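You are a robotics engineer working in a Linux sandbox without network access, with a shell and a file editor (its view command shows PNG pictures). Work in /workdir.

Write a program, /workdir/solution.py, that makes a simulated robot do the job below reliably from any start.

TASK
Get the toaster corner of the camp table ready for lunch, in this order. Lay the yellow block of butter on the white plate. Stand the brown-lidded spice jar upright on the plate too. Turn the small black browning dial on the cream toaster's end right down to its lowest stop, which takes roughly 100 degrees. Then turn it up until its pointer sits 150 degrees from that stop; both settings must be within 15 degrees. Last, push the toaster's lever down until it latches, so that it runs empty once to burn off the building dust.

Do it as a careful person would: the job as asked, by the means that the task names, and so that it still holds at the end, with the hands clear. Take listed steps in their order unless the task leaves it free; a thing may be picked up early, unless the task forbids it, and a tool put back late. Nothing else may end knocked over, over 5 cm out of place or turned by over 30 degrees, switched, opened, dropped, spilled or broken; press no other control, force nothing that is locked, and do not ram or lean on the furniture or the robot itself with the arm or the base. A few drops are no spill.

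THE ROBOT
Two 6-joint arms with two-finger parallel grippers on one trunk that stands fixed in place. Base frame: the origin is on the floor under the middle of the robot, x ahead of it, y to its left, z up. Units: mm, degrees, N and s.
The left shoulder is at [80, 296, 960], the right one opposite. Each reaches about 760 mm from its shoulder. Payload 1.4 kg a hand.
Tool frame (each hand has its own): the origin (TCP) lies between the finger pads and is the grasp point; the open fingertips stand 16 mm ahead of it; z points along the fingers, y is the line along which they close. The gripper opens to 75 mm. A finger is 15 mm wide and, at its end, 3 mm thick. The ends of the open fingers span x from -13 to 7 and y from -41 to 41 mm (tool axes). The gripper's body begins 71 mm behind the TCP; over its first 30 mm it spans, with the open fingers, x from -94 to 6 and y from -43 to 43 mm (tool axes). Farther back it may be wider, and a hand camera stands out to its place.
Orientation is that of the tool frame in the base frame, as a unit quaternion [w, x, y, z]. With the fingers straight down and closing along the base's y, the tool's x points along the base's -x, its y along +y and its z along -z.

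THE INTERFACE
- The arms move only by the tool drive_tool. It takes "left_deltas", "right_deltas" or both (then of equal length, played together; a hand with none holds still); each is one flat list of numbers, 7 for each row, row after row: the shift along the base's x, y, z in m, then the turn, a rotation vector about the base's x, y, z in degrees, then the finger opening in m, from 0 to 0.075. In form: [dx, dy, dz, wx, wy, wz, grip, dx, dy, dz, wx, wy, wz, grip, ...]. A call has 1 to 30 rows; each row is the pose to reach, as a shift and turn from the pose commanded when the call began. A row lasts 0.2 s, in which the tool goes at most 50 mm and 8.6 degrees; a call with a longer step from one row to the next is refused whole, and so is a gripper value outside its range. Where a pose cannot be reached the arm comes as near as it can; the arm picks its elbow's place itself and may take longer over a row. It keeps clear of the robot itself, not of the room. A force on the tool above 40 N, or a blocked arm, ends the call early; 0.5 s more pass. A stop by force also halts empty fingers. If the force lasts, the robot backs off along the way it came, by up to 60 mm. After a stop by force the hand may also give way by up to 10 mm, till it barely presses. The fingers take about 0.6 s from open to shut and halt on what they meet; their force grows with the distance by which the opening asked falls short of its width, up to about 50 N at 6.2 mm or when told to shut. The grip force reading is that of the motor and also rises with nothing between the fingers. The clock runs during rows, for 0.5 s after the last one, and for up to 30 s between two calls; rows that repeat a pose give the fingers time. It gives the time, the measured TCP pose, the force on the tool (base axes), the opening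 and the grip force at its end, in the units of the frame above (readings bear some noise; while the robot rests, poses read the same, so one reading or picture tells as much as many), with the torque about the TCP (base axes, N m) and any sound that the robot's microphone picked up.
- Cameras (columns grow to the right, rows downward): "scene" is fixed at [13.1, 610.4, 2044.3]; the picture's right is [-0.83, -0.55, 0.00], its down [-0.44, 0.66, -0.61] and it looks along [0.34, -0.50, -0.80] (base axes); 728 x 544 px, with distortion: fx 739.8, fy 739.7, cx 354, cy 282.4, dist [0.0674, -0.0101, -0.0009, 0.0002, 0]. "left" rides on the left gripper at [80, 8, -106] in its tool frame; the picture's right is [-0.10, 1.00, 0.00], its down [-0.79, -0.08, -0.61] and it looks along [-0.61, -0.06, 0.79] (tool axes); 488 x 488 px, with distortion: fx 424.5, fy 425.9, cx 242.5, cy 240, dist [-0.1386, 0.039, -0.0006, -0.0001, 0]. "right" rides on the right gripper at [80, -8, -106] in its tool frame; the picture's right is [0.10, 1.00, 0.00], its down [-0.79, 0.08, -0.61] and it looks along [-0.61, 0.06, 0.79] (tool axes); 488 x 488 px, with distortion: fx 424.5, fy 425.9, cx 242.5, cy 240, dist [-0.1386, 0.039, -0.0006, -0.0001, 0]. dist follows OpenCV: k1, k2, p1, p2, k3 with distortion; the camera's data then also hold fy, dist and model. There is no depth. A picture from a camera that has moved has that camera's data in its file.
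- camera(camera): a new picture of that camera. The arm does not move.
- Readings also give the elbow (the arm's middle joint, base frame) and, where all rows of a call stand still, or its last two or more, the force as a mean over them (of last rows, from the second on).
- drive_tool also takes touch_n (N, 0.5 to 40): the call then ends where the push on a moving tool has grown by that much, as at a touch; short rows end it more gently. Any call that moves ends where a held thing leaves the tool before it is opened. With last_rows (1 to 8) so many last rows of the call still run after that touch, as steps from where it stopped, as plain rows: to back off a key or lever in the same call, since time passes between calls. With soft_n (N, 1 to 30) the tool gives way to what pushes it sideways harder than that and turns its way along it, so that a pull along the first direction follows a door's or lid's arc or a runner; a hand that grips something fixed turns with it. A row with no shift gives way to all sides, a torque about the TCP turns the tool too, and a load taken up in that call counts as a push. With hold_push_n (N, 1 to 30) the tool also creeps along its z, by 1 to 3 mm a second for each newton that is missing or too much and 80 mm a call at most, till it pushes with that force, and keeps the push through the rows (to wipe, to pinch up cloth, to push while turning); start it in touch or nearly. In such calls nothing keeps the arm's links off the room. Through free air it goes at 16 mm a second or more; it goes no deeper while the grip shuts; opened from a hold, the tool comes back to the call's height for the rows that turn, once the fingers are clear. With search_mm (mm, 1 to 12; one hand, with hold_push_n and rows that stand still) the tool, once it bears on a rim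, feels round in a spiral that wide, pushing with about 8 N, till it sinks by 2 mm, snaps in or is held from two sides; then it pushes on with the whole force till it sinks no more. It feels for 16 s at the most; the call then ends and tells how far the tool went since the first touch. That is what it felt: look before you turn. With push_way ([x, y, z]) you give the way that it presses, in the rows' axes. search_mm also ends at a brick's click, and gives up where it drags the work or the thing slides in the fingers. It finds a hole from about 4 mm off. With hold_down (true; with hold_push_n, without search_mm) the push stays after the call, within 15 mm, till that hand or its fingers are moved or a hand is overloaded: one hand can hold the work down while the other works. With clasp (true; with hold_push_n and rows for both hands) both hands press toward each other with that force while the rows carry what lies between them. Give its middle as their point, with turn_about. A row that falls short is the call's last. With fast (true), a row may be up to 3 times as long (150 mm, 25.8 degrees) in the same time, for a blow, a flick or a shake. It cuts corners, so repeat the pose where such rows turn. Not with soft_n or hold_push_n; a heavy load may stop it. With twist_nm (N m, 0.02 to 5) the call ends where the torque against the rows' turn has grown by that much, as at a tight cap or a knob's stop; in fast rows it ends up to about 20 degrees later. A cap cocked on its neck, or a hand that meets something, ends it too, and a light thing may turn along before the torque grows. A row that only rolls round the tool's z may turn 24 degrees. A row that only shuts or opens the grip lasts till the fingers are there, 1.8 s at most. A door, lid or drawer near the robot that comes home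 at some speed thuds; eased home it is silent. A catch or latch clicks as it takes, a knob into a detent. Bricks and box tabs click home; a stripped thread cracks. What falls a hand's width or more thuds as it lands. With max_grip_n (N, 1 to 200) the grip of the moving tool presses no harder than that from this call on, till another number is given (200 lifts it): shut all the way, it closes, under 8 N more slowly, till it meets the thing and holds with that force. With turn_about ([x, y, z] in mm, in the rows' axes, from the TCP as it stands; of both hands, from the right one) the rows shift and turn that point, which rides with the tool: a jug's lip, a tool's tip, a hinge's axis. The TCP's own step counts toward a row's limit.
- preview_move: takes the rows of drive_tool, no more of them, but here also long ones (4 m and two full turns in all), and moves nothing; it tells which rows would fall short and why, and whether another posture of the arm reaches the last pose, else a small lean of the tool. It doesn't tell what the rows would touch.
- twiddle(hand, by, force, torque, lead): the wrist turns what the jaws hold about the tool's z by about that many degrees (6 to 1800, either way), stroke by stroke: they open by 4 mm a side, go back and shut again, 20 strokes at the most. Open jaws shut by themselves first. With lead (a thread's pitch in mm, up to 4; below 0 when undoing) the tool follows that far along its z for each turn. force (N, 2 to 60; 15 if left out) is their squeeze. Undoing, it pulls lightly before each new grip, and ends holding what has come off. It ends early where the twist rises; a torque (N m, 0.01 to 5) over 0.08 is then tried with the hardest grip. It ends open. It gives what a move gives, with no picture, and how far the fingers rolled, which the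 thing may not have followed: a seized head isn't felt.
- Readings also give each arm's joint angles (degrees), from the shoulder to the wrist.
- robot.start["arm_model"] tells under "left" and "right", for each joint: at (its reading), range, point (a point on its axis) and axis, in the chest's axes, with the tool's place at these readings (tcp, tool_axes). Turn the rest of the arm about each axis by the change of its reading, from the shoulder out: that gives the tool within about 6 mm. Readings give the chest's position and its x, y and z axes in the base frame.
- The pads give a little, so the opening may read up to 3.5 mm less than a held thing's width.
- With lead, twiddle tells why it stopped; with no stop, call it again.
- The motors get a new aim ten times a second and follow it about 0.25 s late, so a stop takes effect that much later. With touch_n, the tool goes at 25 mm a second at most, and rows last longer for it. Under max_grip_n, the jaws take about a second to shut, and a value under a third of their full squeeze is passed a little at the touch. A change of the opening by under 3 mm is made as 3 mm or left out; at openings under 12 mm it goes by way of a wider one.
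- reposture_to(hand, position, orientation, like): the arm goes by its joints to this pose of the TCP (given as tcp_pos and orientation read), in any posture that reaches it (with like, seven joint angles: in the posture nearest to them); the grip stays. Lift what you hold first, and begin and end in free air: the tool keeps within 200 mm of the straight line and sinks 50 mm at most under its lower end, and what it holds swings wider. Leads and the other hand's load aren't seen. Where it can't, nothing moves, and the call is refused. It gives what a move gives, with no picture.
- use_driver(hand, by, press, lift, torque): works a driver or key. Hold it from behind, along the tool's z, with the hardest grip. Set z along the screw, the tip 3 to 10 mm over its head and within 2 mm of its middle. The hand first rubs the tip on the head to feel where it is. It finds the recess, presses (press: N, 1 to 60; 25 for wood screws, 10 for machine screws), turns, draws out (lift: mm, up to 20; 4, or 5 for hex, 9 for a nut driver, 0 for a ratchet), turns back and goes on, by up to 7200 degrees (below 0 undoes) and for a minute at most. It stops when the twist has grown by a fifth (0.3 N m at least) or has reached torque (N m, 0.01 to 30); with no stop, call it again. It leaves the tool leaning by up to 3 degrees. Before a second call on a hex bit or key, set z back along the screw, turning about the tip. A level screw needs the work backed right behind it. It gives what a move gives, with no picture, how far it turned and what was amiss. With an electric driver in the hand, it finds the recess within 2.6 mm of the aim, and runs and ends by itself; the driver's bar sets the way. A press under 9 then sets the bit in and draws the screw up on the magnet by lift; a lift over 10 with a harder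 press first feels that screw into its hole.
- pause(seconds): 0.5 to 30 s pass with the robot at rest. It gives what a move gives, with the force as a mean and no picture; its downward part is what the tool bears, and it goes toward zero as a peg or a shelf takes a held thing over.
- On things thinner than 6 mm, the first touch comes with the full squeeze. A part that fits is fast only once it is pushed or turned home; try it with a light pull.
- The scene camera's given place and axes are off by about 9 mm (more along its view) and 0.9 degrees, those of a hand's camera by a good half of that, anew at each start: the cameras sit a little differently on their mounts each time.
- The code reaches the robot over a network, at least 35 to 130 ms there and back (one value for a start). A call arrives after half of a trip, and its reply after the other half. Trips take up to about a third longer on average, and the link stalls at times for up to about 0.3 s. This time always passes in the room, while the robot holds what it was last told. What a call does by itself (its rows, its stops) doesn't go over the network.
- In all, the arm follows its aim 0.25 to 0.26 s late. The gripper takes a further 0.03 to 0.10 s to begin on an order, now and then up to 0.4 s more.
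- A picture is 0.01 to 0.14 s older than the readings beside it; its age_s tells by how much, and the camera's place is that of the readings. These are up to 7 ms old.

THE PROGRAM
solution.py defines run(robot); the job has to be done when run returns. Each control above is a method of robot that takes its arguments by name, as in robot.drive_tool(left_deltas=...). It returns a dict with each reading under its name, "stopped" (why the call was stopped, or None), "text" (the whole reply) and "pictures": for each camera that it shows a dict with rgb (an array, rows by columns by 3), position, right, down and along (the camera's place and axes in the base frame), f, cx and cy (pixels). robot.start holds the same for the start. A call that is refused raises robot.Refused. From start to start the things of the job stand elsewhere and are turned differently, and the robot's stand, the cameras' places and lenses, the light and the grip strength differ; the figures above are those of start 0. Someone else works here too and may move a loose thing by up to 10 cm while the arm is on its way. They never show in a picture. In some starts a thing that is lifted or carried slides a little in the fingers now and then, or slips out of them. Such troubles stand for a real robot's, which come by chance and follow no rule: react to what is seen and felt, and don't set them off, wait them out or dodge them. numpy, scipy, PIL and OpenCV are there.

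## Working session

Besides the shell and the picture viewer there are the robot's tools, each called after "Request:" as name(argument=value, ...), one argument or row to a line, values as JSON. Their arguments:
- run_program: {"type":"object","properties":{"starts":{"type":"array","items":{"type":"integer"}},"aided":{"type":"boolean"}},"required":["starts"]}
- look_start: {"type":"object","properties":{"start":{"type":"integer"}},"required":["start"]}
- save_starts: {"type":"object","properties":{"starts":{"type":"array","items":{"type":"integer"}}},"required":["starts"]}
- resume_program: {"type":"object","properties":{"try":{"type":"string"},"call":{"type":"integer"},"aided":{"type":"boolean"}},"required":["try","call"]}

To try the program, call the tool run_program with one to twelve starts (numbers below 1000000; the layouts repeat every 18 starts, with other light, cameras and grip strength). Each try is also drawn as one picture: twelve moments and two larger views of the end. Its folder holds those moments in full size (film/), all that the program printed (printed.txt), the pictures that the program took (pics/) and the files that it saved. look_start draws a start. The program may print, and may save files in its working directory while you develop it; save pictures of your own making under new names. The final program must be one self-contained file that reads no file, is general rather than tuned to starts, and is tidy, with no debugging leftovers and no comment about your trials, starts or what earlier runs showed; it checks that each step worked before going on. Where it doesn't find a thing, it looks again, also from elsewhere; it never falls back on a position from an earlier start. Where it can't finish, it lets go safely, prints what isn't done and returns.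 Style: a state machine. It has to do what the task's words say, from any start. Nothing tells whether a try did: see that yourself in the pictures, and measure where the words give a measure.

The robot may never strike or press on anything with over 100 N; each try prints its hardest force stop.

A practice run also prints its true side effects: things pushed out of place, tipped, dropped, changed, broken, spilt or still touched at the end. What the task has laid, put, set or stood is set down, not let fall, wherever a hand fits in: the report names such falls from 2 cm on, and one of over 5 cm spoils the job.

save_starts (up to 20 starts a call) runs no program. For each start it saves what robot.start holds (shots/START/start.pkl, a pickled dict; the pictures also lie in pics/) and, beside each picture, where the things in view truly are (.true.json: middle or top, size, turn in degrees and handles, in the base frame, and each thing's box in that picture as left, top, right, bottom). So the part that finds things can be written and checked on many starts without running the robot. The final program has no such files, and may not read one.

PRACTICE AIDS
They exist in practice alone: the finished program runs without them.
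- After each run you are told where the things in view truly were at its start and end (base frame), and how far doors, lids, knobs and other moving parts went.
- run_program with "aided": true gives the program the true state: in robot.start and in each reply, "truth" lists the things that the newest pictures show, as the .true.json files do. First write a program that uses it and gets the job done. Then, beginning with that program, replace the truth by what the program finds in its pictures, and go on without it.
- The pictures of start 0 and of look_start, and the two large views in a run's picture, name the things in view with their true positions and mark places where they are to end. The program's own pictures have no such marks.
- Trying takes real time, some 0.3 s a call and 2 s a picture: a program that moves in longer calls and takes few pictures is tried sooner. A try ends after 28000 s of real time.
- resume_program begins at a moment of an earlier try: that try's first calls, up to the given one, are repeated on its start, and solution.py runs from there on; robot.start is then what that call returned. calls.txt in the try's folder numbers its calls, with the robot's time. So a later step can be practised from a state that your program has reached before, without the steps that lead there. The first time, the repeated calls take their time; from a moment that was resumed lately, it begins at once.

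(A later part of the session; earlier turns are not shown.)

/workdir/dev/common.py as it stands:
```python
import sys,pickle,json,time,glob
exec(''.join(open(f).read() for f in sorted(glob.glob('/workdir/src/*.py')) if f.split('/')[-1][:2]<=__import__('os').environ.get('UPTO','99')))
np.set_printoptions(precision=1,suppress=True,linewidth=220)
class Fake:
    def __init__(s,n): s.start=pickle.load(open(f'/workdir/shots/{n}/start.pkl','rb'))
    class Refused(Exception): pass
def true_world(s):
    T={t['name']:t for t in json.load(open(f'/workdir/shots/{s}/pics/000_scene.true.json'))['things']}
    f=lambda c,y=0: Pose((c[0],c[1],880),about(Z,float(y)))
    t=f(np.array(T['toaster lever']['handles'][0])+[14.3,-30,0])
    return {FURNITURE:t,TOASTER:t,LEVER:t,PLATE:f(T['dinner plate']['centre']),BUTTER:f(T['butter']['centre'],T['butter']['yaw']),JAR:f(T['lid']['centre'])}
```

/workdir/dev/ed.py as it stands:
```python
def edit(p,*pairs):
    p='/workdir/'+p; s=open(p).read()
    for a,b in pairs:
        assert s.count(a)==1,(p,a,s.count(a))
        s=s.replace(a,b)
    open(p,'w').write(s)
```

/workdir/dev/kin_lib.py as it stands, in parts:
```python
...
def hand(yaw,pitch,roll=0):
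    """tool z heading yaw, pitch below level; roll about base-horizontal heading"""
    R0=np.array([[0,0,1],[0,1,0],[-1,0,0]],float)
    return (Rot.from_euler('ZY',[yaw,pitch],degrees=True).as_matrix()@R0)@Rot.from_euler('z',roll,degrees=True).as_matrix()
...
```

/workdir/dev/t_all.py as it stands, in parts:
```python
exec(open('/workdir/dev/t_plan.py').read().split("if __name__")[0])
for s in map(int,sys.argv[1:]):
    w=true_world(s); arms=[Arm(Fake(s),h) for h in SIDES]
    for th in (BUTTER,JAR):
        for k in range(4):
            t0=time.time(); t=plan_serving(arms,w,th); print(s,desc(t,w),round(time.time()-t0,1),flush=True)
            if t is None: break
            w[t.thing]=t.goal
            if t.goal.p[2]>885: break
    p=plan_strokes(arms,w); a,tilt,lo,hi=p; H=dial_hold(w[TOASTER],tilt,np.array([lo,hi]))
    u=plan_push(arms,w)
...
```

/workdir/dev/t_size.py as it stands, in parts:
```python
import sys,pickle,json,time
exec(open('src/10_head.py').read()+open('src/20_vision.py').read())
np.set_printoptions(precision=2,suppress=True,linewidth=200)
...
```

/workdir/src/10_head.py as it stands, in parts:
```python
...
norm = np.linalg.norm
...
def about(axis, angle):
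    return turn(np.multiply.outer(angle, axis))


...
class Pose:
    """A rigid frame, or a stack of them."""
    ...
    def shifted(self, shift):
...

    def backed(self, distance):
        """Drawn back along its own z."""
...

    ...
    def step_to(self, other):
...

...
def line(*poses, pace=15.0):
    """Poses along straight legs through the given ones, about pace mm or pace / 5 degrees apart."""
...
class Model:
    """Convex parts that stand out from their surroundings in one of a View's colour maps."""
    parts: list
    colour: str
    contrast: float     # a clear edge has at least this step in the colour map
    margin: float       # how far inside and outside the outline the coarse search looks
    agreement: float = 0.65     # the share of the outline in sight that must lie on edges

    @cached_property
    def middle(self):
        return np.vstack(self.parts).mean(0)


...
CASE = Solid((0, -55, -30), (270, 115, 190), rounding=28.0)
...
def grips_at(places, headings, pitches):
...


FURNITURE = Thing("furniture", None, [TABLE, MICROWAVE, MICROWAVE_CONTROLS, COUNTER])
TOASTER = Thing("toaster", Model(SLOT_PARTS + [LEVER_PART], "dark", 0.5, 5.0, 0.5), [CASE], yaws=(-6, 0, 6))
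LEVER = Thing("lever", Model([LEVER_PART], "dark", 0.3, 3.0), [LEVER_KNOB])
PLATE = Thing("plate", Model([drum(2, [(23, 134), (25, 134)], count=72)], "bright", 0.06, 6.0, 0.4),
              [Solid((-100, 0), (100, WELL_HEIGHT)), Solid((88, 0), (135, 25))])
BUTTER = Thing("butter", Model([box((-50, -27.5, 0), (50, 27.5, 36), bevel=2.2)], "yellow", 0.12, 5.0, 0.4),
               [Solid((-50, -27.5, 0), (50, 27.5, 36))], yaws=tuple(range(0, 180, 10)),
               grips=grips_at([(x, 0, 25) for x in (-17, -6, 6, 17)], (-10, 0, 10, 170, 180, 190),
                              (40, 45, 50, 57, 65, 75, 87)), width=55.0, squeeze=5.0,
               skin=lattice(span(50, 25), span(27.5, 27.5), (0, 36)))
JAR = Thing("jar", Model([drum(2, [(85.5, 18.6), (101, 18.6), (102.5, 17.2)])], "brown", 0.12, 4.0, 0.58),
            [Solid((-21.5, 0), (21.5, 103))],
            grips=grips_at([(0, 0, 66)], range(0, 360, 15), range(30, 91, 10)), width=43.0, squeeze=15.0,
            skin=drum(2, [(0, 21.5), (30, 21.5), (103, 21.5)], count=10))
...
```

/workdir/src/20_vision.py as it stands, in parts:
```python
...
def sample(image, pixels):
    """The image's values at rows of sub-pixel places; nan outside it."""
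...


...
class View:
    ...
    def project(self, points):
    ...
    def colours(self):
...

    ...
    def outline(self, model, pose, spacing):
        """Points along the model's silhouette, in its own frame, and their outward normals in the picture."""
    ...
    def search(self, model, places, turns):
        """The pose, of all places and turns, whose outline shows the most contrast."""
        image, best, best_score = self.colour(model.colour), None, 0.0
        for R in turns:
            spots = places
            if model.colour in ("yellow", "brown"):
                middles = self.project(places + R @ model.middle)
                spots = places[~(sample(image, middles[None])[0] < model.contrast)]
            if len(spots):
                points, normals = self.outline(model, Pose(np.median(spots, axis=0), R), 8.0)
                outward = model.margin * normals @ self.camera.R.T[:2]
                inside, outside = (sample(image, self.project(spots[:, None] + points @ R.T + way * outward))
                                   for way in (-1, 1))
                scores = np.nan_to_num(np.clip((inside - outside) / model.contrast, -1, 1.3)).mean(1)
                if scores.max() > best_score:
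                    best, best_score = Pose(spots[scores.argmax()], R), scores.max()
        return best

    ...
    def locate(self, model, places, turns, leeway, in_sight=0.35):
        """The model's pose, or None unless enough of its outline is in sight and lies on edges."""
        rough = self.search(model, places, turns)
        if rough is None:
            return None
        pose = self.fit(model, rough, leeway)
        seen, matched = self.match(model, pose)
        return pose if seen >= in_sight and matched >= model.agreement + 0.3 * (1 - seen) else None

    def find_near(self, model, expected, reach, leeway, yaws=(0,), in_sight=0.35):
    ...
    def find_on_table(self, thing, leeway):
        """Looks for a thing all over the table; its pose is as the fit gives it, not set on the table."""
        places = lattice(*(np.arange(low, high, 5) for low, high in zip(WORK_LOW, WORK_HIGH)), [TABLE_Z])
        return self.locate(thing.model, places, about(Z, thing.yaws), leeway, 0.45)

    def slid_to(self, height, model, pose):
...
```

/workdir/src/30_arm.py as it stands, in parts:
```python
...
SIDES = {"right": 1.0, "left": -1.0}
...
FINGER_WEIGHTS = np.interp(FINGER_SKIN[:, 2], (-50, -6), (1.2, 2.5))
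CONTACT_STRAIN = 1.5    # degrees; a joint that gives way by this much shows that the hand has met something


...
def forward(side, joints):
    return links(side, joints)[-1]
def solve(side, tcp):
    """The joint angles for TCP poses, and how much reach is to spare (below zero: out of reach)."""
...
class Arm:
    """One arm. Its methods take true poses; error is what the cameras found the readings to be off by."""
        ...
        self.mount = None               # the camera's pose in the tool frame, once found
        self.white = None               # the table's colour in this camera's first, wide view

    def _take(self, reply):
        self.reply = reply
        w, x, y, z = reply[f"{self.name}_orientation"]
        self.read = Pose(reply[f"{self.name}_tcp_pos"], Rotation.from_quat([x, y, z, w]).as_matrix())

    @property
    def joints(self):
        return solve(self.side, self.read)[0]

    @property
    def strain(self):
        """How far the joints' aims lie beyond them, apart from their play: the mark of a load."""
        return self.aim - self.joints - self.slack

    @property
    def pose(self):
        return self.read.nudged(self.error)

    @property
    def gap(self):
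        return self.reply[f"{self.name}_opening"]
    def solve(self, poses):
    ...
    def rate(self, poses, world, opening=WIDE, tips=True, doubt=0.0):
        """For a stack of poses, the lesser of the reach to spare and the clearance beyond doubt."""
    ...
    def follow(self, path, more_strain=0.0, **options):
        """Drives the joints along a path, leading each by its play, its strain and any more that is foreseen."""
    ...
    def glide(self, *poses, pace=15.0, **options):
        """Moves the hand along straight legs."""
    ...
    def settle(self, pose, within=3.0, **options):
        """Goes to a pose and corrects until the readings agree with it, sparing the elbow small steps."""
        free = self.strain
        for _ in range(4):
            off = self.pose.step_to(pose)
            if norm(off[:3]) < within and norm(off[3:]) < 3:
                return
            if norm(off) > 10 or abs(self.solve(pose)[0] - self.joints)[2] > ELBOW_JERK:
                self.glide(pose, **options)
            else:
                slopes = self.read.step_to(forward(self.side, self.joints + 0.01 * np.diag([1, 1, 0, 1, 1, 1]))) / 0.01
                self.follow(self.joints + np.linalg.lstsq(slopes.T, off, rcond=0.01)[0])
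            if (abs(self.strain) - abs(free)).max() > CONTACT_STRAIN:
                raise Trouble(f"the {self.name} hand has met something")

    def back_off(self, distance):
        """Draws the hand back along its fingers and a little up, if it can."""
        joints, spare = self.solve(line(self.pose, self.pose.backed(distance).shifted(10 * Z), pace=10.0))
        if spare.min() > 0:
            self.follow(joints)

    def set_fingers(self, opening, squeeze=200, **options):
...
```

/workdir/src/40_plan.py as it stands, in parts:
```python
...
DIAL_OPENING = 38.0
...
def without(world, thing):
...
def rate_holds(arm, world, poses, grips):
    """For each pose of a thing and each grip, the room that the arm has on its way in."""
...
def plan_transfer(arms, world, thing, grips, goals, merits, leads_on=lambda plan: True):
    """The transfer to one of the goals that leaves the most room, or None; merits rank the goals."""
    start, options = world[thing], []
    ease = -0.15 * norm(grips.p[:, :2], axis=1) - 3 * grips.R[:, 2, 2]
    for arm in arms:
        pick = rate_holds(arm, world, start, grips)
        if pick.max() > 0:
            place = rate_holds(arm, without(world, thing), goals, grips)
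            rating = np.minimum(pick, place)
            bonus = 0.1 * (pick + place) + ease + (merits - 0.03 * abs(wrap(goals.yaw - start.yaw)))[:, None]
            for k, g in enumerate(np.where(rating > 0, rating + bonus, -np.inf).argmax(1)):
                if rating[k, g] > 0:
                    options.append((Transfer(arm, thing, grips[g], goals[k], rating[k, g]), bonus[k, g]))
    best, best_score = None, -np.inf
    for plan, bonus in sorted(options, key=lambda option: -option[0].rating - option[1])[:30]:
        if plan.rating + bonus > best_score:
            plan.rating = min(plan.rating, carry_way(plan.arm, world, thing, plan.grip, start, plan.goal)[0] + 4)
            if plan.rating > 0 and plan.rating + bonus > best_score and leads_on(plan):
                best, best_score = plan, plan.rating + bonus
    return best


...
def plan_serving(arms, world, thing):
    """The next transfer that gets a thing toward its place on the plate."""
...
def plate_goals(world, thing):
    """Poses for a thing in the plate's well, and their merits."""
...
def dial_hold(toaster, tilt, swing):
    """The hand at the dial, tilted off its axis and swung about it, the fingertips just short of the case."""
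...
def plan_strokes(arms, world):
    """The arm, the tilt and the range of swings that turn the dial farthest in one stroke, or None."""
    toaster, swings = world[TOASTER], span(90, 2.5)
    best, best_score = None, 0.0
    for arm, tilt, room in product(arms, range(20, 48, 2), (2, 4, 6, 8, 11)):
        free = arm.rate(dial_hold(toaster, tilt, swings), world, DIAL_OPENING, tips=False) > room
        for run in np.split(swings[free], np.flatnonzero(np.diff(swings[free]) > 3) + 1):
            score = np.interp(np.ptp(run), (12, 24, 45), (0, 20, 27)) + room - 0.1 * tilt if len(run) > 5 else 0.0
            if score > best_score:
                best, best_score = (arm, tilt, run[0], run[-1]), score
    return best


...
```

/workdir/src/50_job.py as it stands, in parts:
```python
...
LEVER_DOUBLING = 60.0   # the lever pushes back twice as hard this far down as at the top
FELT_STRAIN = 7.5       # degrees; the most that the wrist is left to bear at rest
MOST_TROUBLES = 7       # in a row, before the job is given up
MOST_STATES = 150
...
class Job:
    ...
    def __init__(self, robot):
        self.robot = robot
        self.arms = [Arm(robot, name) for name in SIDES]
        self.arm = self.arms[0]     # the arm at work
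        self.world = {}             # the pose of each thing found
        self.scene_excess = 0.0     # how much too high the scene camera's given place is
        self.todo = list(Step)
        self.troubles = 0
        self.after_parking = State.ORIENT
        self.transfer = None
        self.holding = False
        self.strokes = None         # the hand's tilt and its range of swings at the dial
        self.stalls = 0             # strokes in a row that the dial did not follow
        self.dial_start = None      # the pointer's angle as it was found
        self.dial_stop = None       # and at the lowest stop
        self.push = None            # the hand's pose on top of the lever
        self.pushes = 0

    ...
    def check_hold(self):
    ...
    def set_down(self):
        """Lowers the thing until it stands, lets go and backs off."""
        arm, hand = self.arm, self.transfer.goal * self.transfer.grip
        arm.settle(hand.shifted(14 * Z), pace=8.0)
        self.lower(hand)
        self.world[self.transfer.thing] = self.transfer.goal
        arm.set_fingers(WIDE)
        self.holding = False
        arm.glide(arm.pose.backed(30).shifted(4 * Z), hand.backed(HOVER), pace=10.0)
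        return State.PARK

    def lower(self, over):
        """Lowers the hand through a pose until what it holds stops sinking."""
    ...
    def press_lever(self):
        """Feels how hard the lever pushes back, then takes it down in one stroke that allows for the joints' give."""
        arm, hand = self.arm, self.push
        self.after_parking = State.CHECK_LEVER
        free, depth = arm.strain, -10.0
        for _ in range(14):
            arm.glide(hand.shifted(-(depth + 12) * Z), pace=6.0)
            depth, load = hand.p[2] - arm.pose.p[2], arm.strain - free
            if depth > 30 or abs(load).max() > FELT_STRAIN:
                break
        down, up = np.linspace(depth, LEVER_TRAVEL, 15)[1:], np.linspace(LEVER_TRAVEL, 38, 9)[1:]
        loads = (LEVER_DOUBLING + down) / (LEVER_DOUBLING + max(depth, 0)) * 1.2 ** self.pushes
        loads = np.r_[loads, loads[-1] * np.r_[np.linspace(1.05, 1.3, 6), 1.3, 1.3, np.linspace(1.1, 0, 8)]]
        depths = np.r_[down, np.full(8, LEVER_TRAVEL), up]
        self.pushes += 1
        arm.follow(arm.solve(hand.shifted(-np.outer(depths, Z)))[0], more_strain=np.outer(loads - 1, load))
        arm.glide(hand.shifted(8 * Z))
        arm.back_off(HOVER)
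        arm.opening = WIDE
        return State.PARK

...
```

View /tmp/o.png

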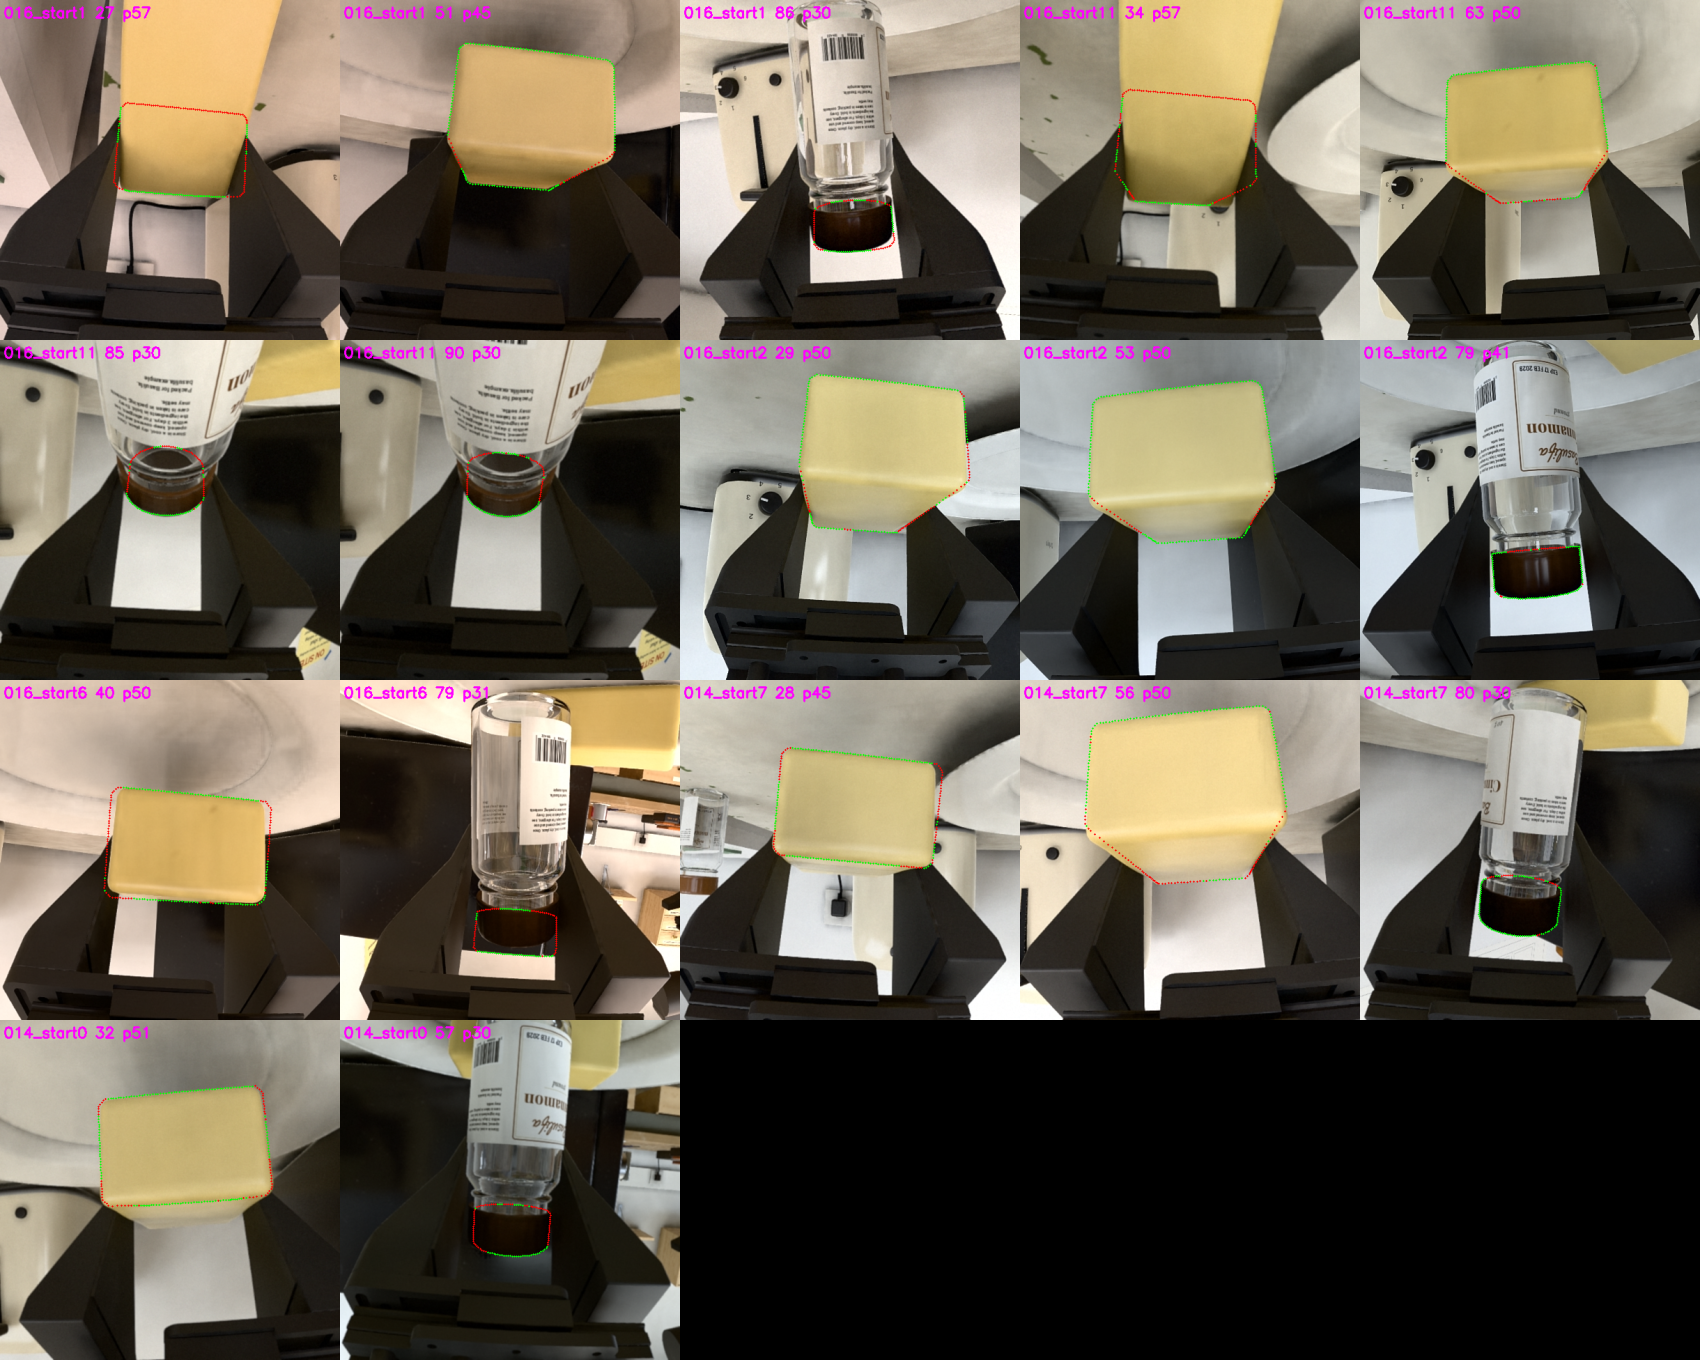

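```bash
cd /workdir; cat > /tmp/e.py <<'EOF'
exec(open('dev/ed.py').read())
edit('src/10_head.py',
("""    agreement: float = 0.65     # the share of the outline in sight that must lie on edges
""","""    agreement: tuple = (0.65, 0.65)     # the share of the outline in sight that must lie on edges, near and far
"""),
(""""dark", 0.5, 5.0, 0.5), [CASE], yaws=(-6, 0, 6))""",""""dark", 0.5, 5.0, (0.5, 0.5)), [CASE], yaws=(-6, 0, 6))"""),
(""""bright", 0.06, 6.0, 0.4),""",""""bright", 0.06, 6.0, (0.4, 0.4)),"""),
(""""yellow", 0.12, 5.0, 0.4),""",""""yellow", 0.12, 5.0, (0.4, 0.4)),"""),
(""""brown", 0.12, 4.0, 0.58),""",""""brown", 0.12, 4.0, (0.45, 0.7)),"""),
("""for x in (-17, -6, 6, 17)]""","""for x in (-9, 0, 9)]"""),
("""grips=grips_at([(0, 0, 66)], range(0, 360, 15), range(30, 91, 10)), width=43.0, squeeze=15.0,""",
 """grips=grips_at([(0, 0, 48), (0, 0, 58)], range(0, 360, 15), range(30, 91, 10)), width=43.0, squeeze=25.0,"""),
)
edit('src/20_vision.py',
("""            spots = places
            if model.colour in ("yellow", "brown"):
                middles = self.project(places + R @ model.middle)
                spots = places[~(sample(image, middles[None])[0] < model.contrast)]
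            if len(spots):
                points, normals = self.outline(model, Pose(np.median(spots, axis=0), R), 8.0)
                outward = model.margin * normals @ self.camera.R.T[:2]
                inside, outside = (sample(image, self.project(spots[:, None] + points @ R.T + way * outward))
                                   for way in (-1, 1))
                scores = np.nan_to_num(np.clip((inside - outside) / model.contrast, -1, 1.3)).mean(1)
                if scores.max() > best_score:
                    best, best_score = Pose(spots[scores.argmax()], R), scores.max()
""","""            points, normals = self.outline(model, Pose(np.median(places, axis=0), R), 8.0)
            outward = model.margin * normals @ self.camera.R.T[:2]
            inside, outside = (sample(image, self.project(places[:, None] + points @ R.T + way * outward))
                               for way in (-1, 1))
            scores = np.nan_to_num(np.clip((inside - outside) / model.contrast, -1, 1.3)).mean(1)
            if scores.max() > best_score:
                best, best_score = Pose(places[scores.argmax()], R), scores.max()
"""),
("""        return pose if seen >= in_sight and matched >= model.agreement + 0.3 * (1 - seen) else None
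""","""        needed = np.interp(norm(pose.p - self.camera.p), (200, 400), model.agreement) + 0.3 * (1 - seen)
        return pose if seen >= in_sight and matched >= needed else None
"""),
("""        return self.locate(thing.model, places, about(Z, thing.yaws), leeway, 0.45)
""","""        if thing.grips:
            tint = cv2.dilate(self.colours[thing.model.colour], np.ones((7, 7)))
            places = places[sample(tint, self.project(places + thing.model.middle)[None])[0] > thing.model.contrast]
        return self.locate(thing.model, places, about(Z, thing.yaws), leeway, 0.45) if len(places) else None
"""),
)
edit('src/30_arm.py',
("""CONTACT_STRAIN = 1.5    # degrees; a joint that gives way by this much shows that the hand has met something
""","""CONTACT_LAG = 16.0      # a hand that falls behind its aim by this much more has met something
"""),
("""    @property
    def pose(self):
""","""    @property
    def lag(self):
        \"\"\"The same strain, as the shift and turn of the hand.\"\"\"
        return self.read.step_to(forward(self.side, self.aim - self.slack))

    @property
    def pose(self):
"""),
("""        free = self.strain
        for _ in range(4):""","""        free = self.lag
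        for _ in range(4):"""),
("""            if (abs(self.strain) - abs(free)).max() > CONTACT_STRAIN:""","""            if norm((self.lag - free)[:3]) > CONTACT_LAG:"""),
("""        \"\"\"Draws the hand back along its fingers and a little up, if it can.\"\"\"
        joints, spare = self.solve(line(self.pose, self.pose.backed(distance).shifted(10 * Z), pace=10.0))
        if spare.min() > 0:
            self.follow(joints)
""","""        \"\"\"Stops pressing and draws the empty hand back along its fingers and a little up, if it can.\"\"\"
        joints, spare = self.solve(line(self.pose, self.pose.backed(distance).shifted(10 * Z), pace=10.0))
        path = np.vstack([[self.joints] * 2, joints if spare.min() > 0 else self.joints])
        self.follow(path, more_strain=-np.outer(np.minimum(np.arange(1, len(path) + 1) / 3, 1), self.strain))
"""),
)
edit('src/40_plan.py',
("""    ease = -0.15 * norm(grips.p[:, :2], axis=1) - 3 * grips.R[:, 2, 2]
""","""    ease = -0.5 * (norm(grips.p[:, :2], axis=1) + grips.p[:, 2] - grips.p[:, 2].min()) - 3 * grips.R[:, 2, 2]
"""),
("""    for arm, tilt, room in product(arms, range(20, 48, 2), (2, 4, 6, 8, 11)):
        free = arm.rate(dial_hold(toaster, tilt, swings), world, DIAL_OPENING, tips=False) > room
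""","""    for arm, tilt, room in product(arms, range(20, 48, 2), (2, 4, 6, 8, 11)):
        hands = dial_hold(toaster, tilt, swings)
        free = np.minimum(arm.rate(hands, world, DIAL_OPENING, tips=False), arm.solve(hands)[1] / 2) > room
"""),
)
edit('src/50_job.py',
("""FELT_STRAIN = 7.5       # degrees; the most that the wrist is left to bear at rest
""","""FELT_LAG = (52.0, 8.0)  # the most that the hand is left to trail its aim at rest, in mm and degrees
"""),
("""            if depth > 30 or abs(load).max() > FELT_STRAIN:""","""            if depth > 30 or (norm(arm.lag.reshape(2, 3), axis=1) > FELT_LAG).any():"""),
("""        arm.settle(hand.shifted(14 * Z), pace=8.0)
        self.lower(hand)
""","""        self.lower(hand)
"""),
("""        arm = self.arm
        for _ in range(25):
            height = arm.pose.p[2]
            arm.glide(over.shifted((height - 8 - over.p[2]) * Z), pace=4.0)
            self.check_hold()
            if height - arm.pose.p[2] < 2.5 and arm.pose.p[2] < over.p[2] + 25:
                return
""","""        heights = [self.arm.pose.p[2]]
        for _ in range(30):
            self.arm.glide(over.shifted((heights[-1] - 7.5 - over.p[2]) * Z), pace=4.0)
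            self.check_hold()
            heights.append(self.arm.pose.p[2])
            if len(heights) > 2 and heights[-3] - heights[-1] < 4.5:
                return
"""),
)
EOF
python3 /tmp/e.py && (python3 dev/t_all.py 0 1 2 3 4 5 6 7 8 > /tmp/a.txt & python3 dev/t_all.py 9 10 11 12 13 14 15 16 17 > /tmp/b.txt; wait; cat /tmp/a.txt /tmp/b.txt)
```

```text
0 butter left  r  20 pitch 50 sh -0 sk  0 head   11->   10 sp  27, 175 at[-4.9 27.6] way 25 h43 as0 1.2
0 jar right r  21 pitch 30 sh  0 sk  0 head   30->   60 sp 123,  90 at[  8. -36.] way 24 h43 as0 0.9
0     dial [616.3 -30. ] right 32 20.0 67.5 spare [104.9 124.2] room [8.9 7.1] | ('right', 0, 25, 36.0, 26.0)
1 butter right r  19 pitch 65 sh -0 sk-10 head   41->  -10 sp  27,  77 at('TABLE', array([ 531.3, -220. ])) way 15 h43 as0 9.3
1 butter right r  11 pitch 45 sh -9 sk  0 head   -0->   40 sp 171,  20 at[ 18.  -21.4] way  7 h43 as0 0.9
1 jar left  r  21 pitch 30 sh  0 sk -0 head  -15->  -15 sp 114, 127 at[-24.  28.] way 21 h43 as140 0.9
1     dial [666.3 -30. ] right 32 20.0 67.5 spare [ 62.2 112.4] room [8.9 7.1] | ('right', 0, 15, 39.0, 29.0)
2 butter right r  19 pitch 57 sh -0 sk-10 head   44->   70 sp 108,  78 at('TABLE', array([441.3,  30. ])) way 25 h43 as0 5.5
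2 butter left  r  20 pitch 50 sh  0 sk  0 head -100->  -20 sp  77, 152 at[ 9.6 26.3] way 25 h43 as0 0.9
2 jar right r  21 pitch 30 sh  0 sk  0 head   30->   30 sp 121,  32 at[-20. -32.] way 20 h43 as0 0.8
2     dial [666.3  20. ] right 32 20.0 67.5 spare [38.8 94.8] room [8.9 7.1] | ('left', -5, 25, 32.0, 26.0)
3 butter left  r  17 pitch 50 sh -0 sk 10 head  -68->  -20 sp  21, 103 at[14.  24.2] way 24 h43 as45 0.6
3 jar left  r  21 pitch 30 sh  0 sk -0 head  -15->   15 sp  52, 174 at[-20. -32.] way 25 h43 as0 0.6
3     dial [716.3  20. ] right 30 25.0 72.5 spare [ 8.8 53.7] room [4.4 2.6] | ('left', 0, 12, 33.0, 26.0)
4 butter left  r  21 pitch 50 sh  0 sk  0 head  -13->  -10 sp 102, 153 at[ 4.9 27.6] way 25 h43 as0 1.0
4 jar right r  21 pitch 30 sh  0 sk  0 head   60->   60 sp 126,  62 at[ -8. -36.] way 24 h43 as0 0.7
4     dial [666.3  20. ] right 32 20.0 60.0 spare [38.8 89.4] room [8.9 8.3] | ('left', -5, 25, 32.0, 26.0)
5 butter left  r  21 pitch 50 sh  0 sk  0 head  -56->  -20 sp  69, 173 at[ 9.6 26.3] way 25 h43 as0 1.2
5 jar right r  21 pitch 30 sh  0 sk  0 head   30->   30 sp  86, 140 at[-20. -32.] way 24 h43 as0 1.1
5     dial [616.3 -80. ] right 32 20.0 67.5 spare [126.1 120.4] room [8.9 7.1] | ('right', 0, 30, 41.0, 33.0)
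6 butter right r  17 pitch 65 sh  0 sk  0 head   67->   20 sp  67,  37 at('TABLE', array([531.3, -70. ])) way 20 h43 as0 6.0
6 butter right r  21 pitch 50 sh  0 sk  0 head   20->   40 sp 101,  38 at[-18.   21.4] way 24 h43 as0 1.5
6 jar right r  21 pitch 30 sh  0 sk  0 head   15-> -270 sp 153,  46 at[ 24. -28.] way 25 h43 as0 0.7
6     dial [666.3 -30. ] right 38 47.5 72.5 spare [ 81.5 103.9] room [7.7 5.6] | ('right', 15, 20, 39.0, 34.0)
7 butter right r  21 pitch 45 sh -0 sk  0 head  -12->  -20 sp  92, 104 at('TABLE', array([491.3, -70. ])) way 25 h43 as0 5.3
7 butter left  r  21 pitch 50 sh -0 sk  0 head  -20->  -20 sp  53,  82 at[ 9.6 26.3] way 25 h43 as0 0.6
7 jar right r  21 pitch 30 sh  0 sk  0 head   15->   30 sp 154,  80 at[-20. -32.] way 25 h43 as0 0.2
7     dial [716.3 -80. ] right 32 20.0 67.5 spare [36.1 76.5] room [8.9 7.1] | ('right', 5, 15, 30.0, 25.0)
8 butter left  r  21 pitch 50 sh -0 sk  0 head   27->   20 sp  43, 160 at[-9.6 26.3] way 25 h43 as0 0.9
8 jar left  r  12 pitch 40 sh  0 sk -0 head  -15->  -15 sp  57, 170 at[ 20. -32.] way 24 h43 as0 0.6
8     dial [666.3  20. ] right 32 20.0 67.5 spare [38.8 94.8] room [8.9 7.1] | ('left', -5, 25, 32.0, 26.0)
9 butter right r  21 pitch 50 sh  0 sk  0 head   36->   40 sp 122,  35 at[-18.   21.4] way 21 h43 as0 0.4
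9 jar right r  21 pitch 30 sh  0 sk  0 head   30->   90 sp 135,  51 at[ 24. -28.] way 24 h43 as0 0.9
9     dial [616.3 -80. ] right 32 20.0 67.5 spare [126.1 120.4] room [8.9 7.1] | ('right', 0, 30, 41.0, 33.0)
10 butter left  r  21 pitch 50 sh  0 sk  0 head  -14->  -10 sp  84, 177 at[ 4.9 27.6] way 25 h43 as0 1.4
10 jar right r  21 pitch 30 sh  0 sk  0 head   15->   45 sp 174, 122 at[ -8. -36.] way 25 h43 as0 1.0
10     dial [666.3 -30. ] right 32 20.0 67.5 spare [ 62.2 112.4] room [8.9 7.1] | ('right', 5, 18, 37.0, 30.0)
11 butter right r  15 pitch 65 sh  0 sk  0 head  -29->  -20 sp  30,  57 at('TABLE', array([441.3, -20. ])) way 11 h43 as0 4.0
11 butter left  r  21 pitch 50 sh  0 sk  0 head  -20->  -20 sp 118, 158 at[ 9.6 26.3] way 25 h43 as0 1.2
11 jar right r  21 pitch 30 sh  0 sk  0 head   30->   30 sp 115,  93 at[-20. -32.] way 24 h43 as0 1.0
11     dial [666.3  20. ] right 40 50.0 75.0 spare [62.3 85.8] room [8.4 4.1] | ('left', -5, 25, 32.0, 26.0)
12 butter left  r  19 pitch 57 sh  0 sk 10 head  -68->  -20 sp  85,  74 at[14.  24.2] way 25 h43 as0 0.7
12 jar left  r  21 pitch 30 sh  0 sk -0 head  -15->   15 sp  53, 174 at[-20. -32.] way 25 h43 as0 0.6
12     dial [716.3  20. ] right 30 25.0 72.5 spare [ 8.8 53.7] room [4.4 2.6] | ('left', 0, 12, 33.0, 26.0)
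13 butter left  r  21 pitch 50 sh -0 sk  0 head  -58->  -10 sp 121, 147 at[ 4.9 27.6] way 25 h43 as0 0.8
13 jar right r  21 pitch 30 sh  0 sk  0 head   45->   45 sp  93,  35 at[ -8. -36.] way 23 h43 as0 0.7
13     dial [716.3  20. ] right 30 25.0 72.5 spare [ 8.8 53.7] room [4.4 2.6] | ('left', 0, 15, 24.0, 18.0)
14 butter left  r  14 pitch 45 sh  0 sk-10 head  -23->  -20 sp 144, 131 at[ 4.9 27.6] way 25 h43 as0 1.2
14 jar right r  21 pitch 30 sh  0 sk  0 head   60->   60 sp 160,  84 at[ -8. -36.] way 24 h43 as0 1.2
14     dial [616.3  20. ] left 30 25.0 62.5 spare [46.2 24.2] room [11.2 10. ] | ('left', -10, 35, 31.0, 25.0)
15 butter left  r  21 pitch 50 sh  0 sk  0 head  -81->  -20 sp  84, 138 at[ 9.6 26.3] way 25 h43 as0 0.9
15 jar right r  21 pitch 30 sh  0 sk  0 head   45->   45 sp 168, 110 at[-20. -32.] way 24 h43 as0 0.7
15     dial [666.3 -80. ] right 32 20.0 67.5 spare [ 81.6 125.4] room [8.9 7.1] | ('right', 0, 22, 35.0, 28.0)
16 butter left  r  17 pitch 50 sh -0 sk 10 head  -75->  -10 sp  28, 144 at[ 9.6 26.3] way 25 h43 as0 0.9
16 jar right r  21 pitch 30 sh  0 sk  0 head   45->   45 sp 153, 122 at[-20. -32.] way 24 h43 as0 0.8
16     dial [666.3 -80. ] right 32 20.0 67.5 spare [ 81.6 125.4] room [8.9 7.1] | ('right', 0, 22, 35.0, 28.0)
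17 butter left  r   4 pitch 40 sh -0 sk-10 head   31->    0 sp  15, 162 at[-4.9 27.6] way 25 h43 as0 7.8
17 jar right r  19 pitch 30 sh  0 sk  0 head   45->   45 sp 121,  27 at[  8. -36.] way 15 h43 as0 1.1
17     dial [666.3  20. ] right 32 20.0 67.5 spare [38.8 94.8] room [8.9 7.1] | ('left', -5, 25, 32.0, 26.0)
```

```bash
cd /workdir; cat dev/t_plan.py | head -20; cat > /tmp/t.py <<'EOF'
exec(open('/workdir/dev/t_plan.py').read().split("if __name__")[0])
for s in (17,1,8,14):
    w=true_world(s); arms=[Arm(Fake(s),h) for h in SIDES]
    print(s,{t.name:(p.p[:2],round(float(p.yaw))) for t,p in w.items()})
    G=grips_at([(x, 0, 25) for x in (-17,-13,-9, 0, 9,13,17)], (-20,-10, 0, 10,20,160, 170, 180, 190,200),(35,40, 45, 50, 57, 65, 75, 87))
    for a in arms:
        r=rate_holds(a,w,w[BUTTER],G).reshape(7,10,8)
        print(a.name,'by x',r.max((1,2)),'by skew',r[2:5].max((0,2)),'by pitch',r[2:5].max((0,1)))
    w2=dict(w); w2[BUTTER]=plate_goals(w,BUTTER)[0][0]
    t=plan_serving(arms,w2,JAR); print(t.grip.p,t.rating)
EOF
python3 /tmp/t.py
```

```text
exec(open('/workdir/dev/common.py').read())
def desc(t,w):
    if t is None: return 'NONE'
    a=w[t.thing]*t.grip; b=t.goal*t.grip; z=a.R[:,2]
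    r,st=carry_way(t.arm,w,t.thing,t.grip,w[t.thing],t.goal)
    return f"{t.thing.name} {t.arm.name:5s} r{t.rating:4.0f} pitch{np.degrees(np.arcsin(-z[2])):3.0f} sh{t.grip.p[0]*np.sign(t.grip.R[0,2]):3.0f} sk{wrap(bearing(t.grip.R[:,1])-90,180)*(t.thing is BUTTER):3.0f} head{bearing(a.R[:,1])-90:5.0f}->{bearing(b.R[:,1])-90:5.0f} sp{t.arm.solve(a)[1]:4.0f},{t.arm.solve(b)[1]:4.0f} at{(t.goal.p-w[PLATE].p)[:2] if t.goal.p[2]>885 else ('TABLE',t.goal.p[:2])} way{r:3.0f} h{st[0].p[2]-880:.0f} as{norm(st[1].p-(st[0].p+st[2].p)/2):.0f}"
if __name__=='__main__':
  for s in range(18):
    w=true_world(s); arms=[Arm(Fake(s),h) for h in SIDES]
    for th in (BUTTER,JAR):
        for k in range(3):
            t0=time.time(); t=plan_serving(arms,w,th); print(s,desc(t,w),round(time.time()-t0,1))
            if t is None: break
            w[th]=t.goal
            if t.goal.p[2]>885: break
17 {'furniture': (array([666.3,  20. ]), 0), 'toaster': (array([666.3,  20. ]), 0), 'lever': (array([666.3,  20. ]), 0), 'plate': (array([510., 230.]), 0), 'butter': (array([542.,  11.]), -139), 'jar': (array([ 426., -117.]), 0)}
right by x [11.5 11.8 12.  12.  12.  12.  12. ] by skew [-171.9 -203.8 -183.5 -151.6 -119.8   12.     8.5   -0.4   -0.3   10.6] by pitch [  3.8   6.6  10.7  11.5  12.    0.2 -41.6 -86.2]
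left by x [11.4 11.5 11.5 11.5 11.5 11.5 11.5] by skew [-42.7 -41.8 -46.7 -51.8 -54.5  11.5   5.3 -10.6 -46.7 -54.1] by pitch [  5.3   6.6  10.7  11.5  -1.1 -19.6 -44.2 -41.8]
[ 0.  0. 58.] 18.080858646094
1 {'furniture': (array([666.3, -30. ]), 0), 'toaster': (array([666.3, -30. ]), 0), 'lever': (array([666.3, -30. ]), 0), 'plate': (array([498., 170.]), 0), 'butter': (array([546., -80.]), -129), 'jar': (array([ 443., -101.]), 0)}
right by x [19.4 19.4 19.4 18.5 17.6 13.9 10.5] by skew [-187.3 -155.2 -123.3  -91.5  -60.    11.9   19.4   16.     8.7   11.5] by pitch [  2.3   6.6  10.7  11.5  19.4  18.5  -5.  -43.4]
left by x [-45.6 -46.7 -47.9 -50.7 -53.7 -53.3 -52. ] by skew [ -99.2 -104.3 -109.5  -91.4  -54.7  -47.9  -84.5 -110.2 -105.   -99.9] by pitch [ -47.9  -54.5  -61.2  -67.9  -77.5  -88.9 -103.5  -99.2]
[ 0.  0. 58.] 19.844555433771802
8 {'furniture': (array([666.3,  20. ]), 0), 'toaster': (array([666.3,  20. ]), 0), 'lever': (array([666.3,  20. ]), 0), 'plate': (array([510., 230.]), 0), 'butter': (array([472.,   0.]), -153), 'jar': (array([ 449., -130.]), 0)}
right by x [20.9 20.9 20.9 20.9 20.9 20.9 20.9] by skew [-116.1 -148.1 -180.3 -206.5 -174.4   12.    19.4   20.9   19.4   12. ] by pitch [ 17.7  19.1  20.9  20.6  19.4  18.9   3.2 -25.6]
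left by x [20.9 20.9 20.9 20.9 20.9 20.9 20.9] by skew [-69.5 -38.1  -7.1 -12.2 -28.1  12.   19.4  20.9  -0.1 -21.8] by pitch [18.1 19.1 20.9 20.6 19.4 12.3 -1.4 -7.1]
[ 0.  0. 58.] 18.080858646094
14 {'furniture': (array([616.3,  20. ]), 0), 'toaster': (array([616.3,  20. ]), 0), 'lever': (array([616.3,  20. ]), 0), 'plate': (array([426., 234.]), 0), 'butter': (array([466.,  12.]), -13), 'jar': (array([478., -73.]), 0)}
right by x [20.9 18.8 17.8 14.8 10.8 10.8 10.8] by skew [   5.7   15.9   17.8   11.1   10.7  -10.7  -15.3  -46.4  -77.8 -109.5] by pitch [  5.5  17.8  15.4  15.9   8.3   8.5  -0.2 -10.7]
left by x [20.9 18.8 17.8 14.8 10.8 10.8 10.8] by skew [  12.    15.9   17.8   11.1   10.7 -201.1 -168.9 -136.7 -104.7  -73. ] by pitch [  5.4  17.8  15.4  15.9  12.    8.5   4.6 -17.8]
[ 0.  0. 58.] 18.080858646093944
```

View /workdir/shots/17/pics/000_scene.png

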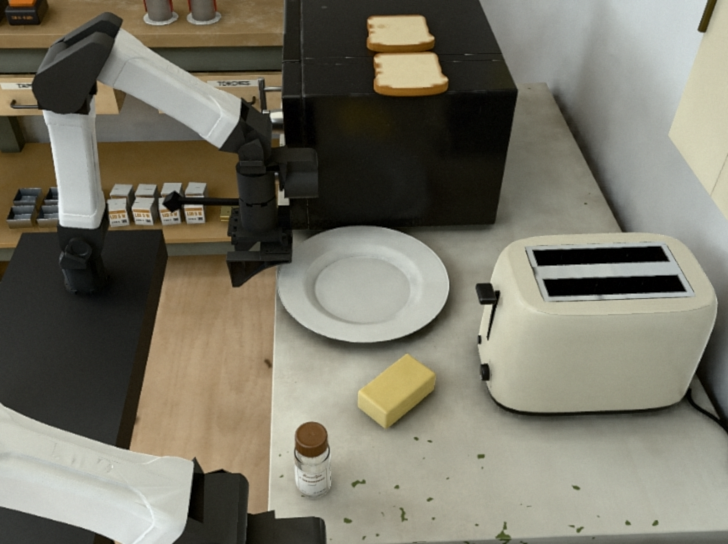

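```bash
cd /workdir; cat > /tmp/t.py <<'EOF'
exec(open('/workdir/dev/t_plan.py').read().split("if __name__")[0])
for s in (0,5,9):
    w=true_world(s); arms=[Arm(Fake(s),h) for h in SIDES]
    t=plan_serving(arms,w,BUTTER); w[BUTTER]=t.goal
    G=grips_at([(0, 0, z) for z in (42,46,50,54,58)], range(0,360,15),(25,30,35,40,45,50,60,70))
    a=arms[0]
    print(s); print(np.c_[rate_holds(a,w,w[JAR],G).reshape(5,24,8).max(1), rate_holds(a,without(w,JAR),plate_goals(w,JAR)[0][0],G).reshape(5,24,8).max(1)])
EOF
python3 /tmp/t.py
```

```text
0
[[ -2.4   9.9   7.3   6.4   7.4   5.   -3.9  -3.7   3.6  15.9  25.   18.6  20.1   5.9 -22.6 -64.8]
 [  1.6  12.4  10.6  10.2  10.2   5.5  -1.    0.3   7.6  19.9  25.   19.8  20.5   5.2 -24.1 -66.3]
 [  5.6  15.2  14.   14.1  10.7   6.8   2.4   4.3  11.6  23.9  25.   25.   21.8  11.9 -25.6 -67.7]
 [  9.6  18.2  17.6  15.4  11.7   8.7   5.9   8.3  15.6  25.   25.   25.   20.4  12.6 -27.1 -69.2]
 [ 13.6  21.5  19.8  16.3  13.3  11.1   9.6  12.3  19.6  25.   25.   25.   23.4  13.9 -28.7 -70.8]]
5
[[ 13.8  10.    7.3   6.4   7.4   5.   -3.9  -3.7   3.6  15.9  25.   25.   25.   25.   25.  -13.2]
 [ 15.5  12.4  10.6  10.2  10.2   5.5  -1.    0.3   7.6  19.9  25.   25.   25.   25.   25.  -14.8]
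 [ 17.5  15.2  14.   14.1  10.7   6.8   2.4   4.3  11.6  23.9  25.   25.   25.   25.   25.  -16.4]
 [ 19.9  18.2  17.6  15.4  11.7   8.7   5.9   8.3  15.6  25.   25.   25.   25.   25.   23.9 -18. ]
 [ 22.6  21.5  19.8  16.3  13.3  11.1   9.6  12.3  19.7  25.   25.   25.   25.   25.   22.1 -19.7]]
9
[[ -2.4   9.9   7.3   6.4   7.4   5.   -2.1  -3.6   3.6   3.7   3.3  13.2  15.   10.3  -5.2 -47.4]
 [  1.6  12.4  10.6  10.2  10.2   5.5  -1.    0.3   7.6  10.9  10.3  19.8  16.6  10.3  -6.7 -48.9]
 [  5.6  15.2  14.   14.1  10.7   6.8   2.4   4.3   8.9  10.9  13.4  23.8  15.1  10.3  -8.3 -50.4]
 [  9.6  18.2  17.6  15.4  11.7   8.7   5.9   8.3  15.   14.7  15.4  25.   13.6  10.7  -9.8 -51.9]
 [ 13.6  21.5  19.8  16.3  13.3  11.1   9.6  12.3  19.6  22.7  22.2  25.   18.6  16.1 -11.5 -53.5]]
```

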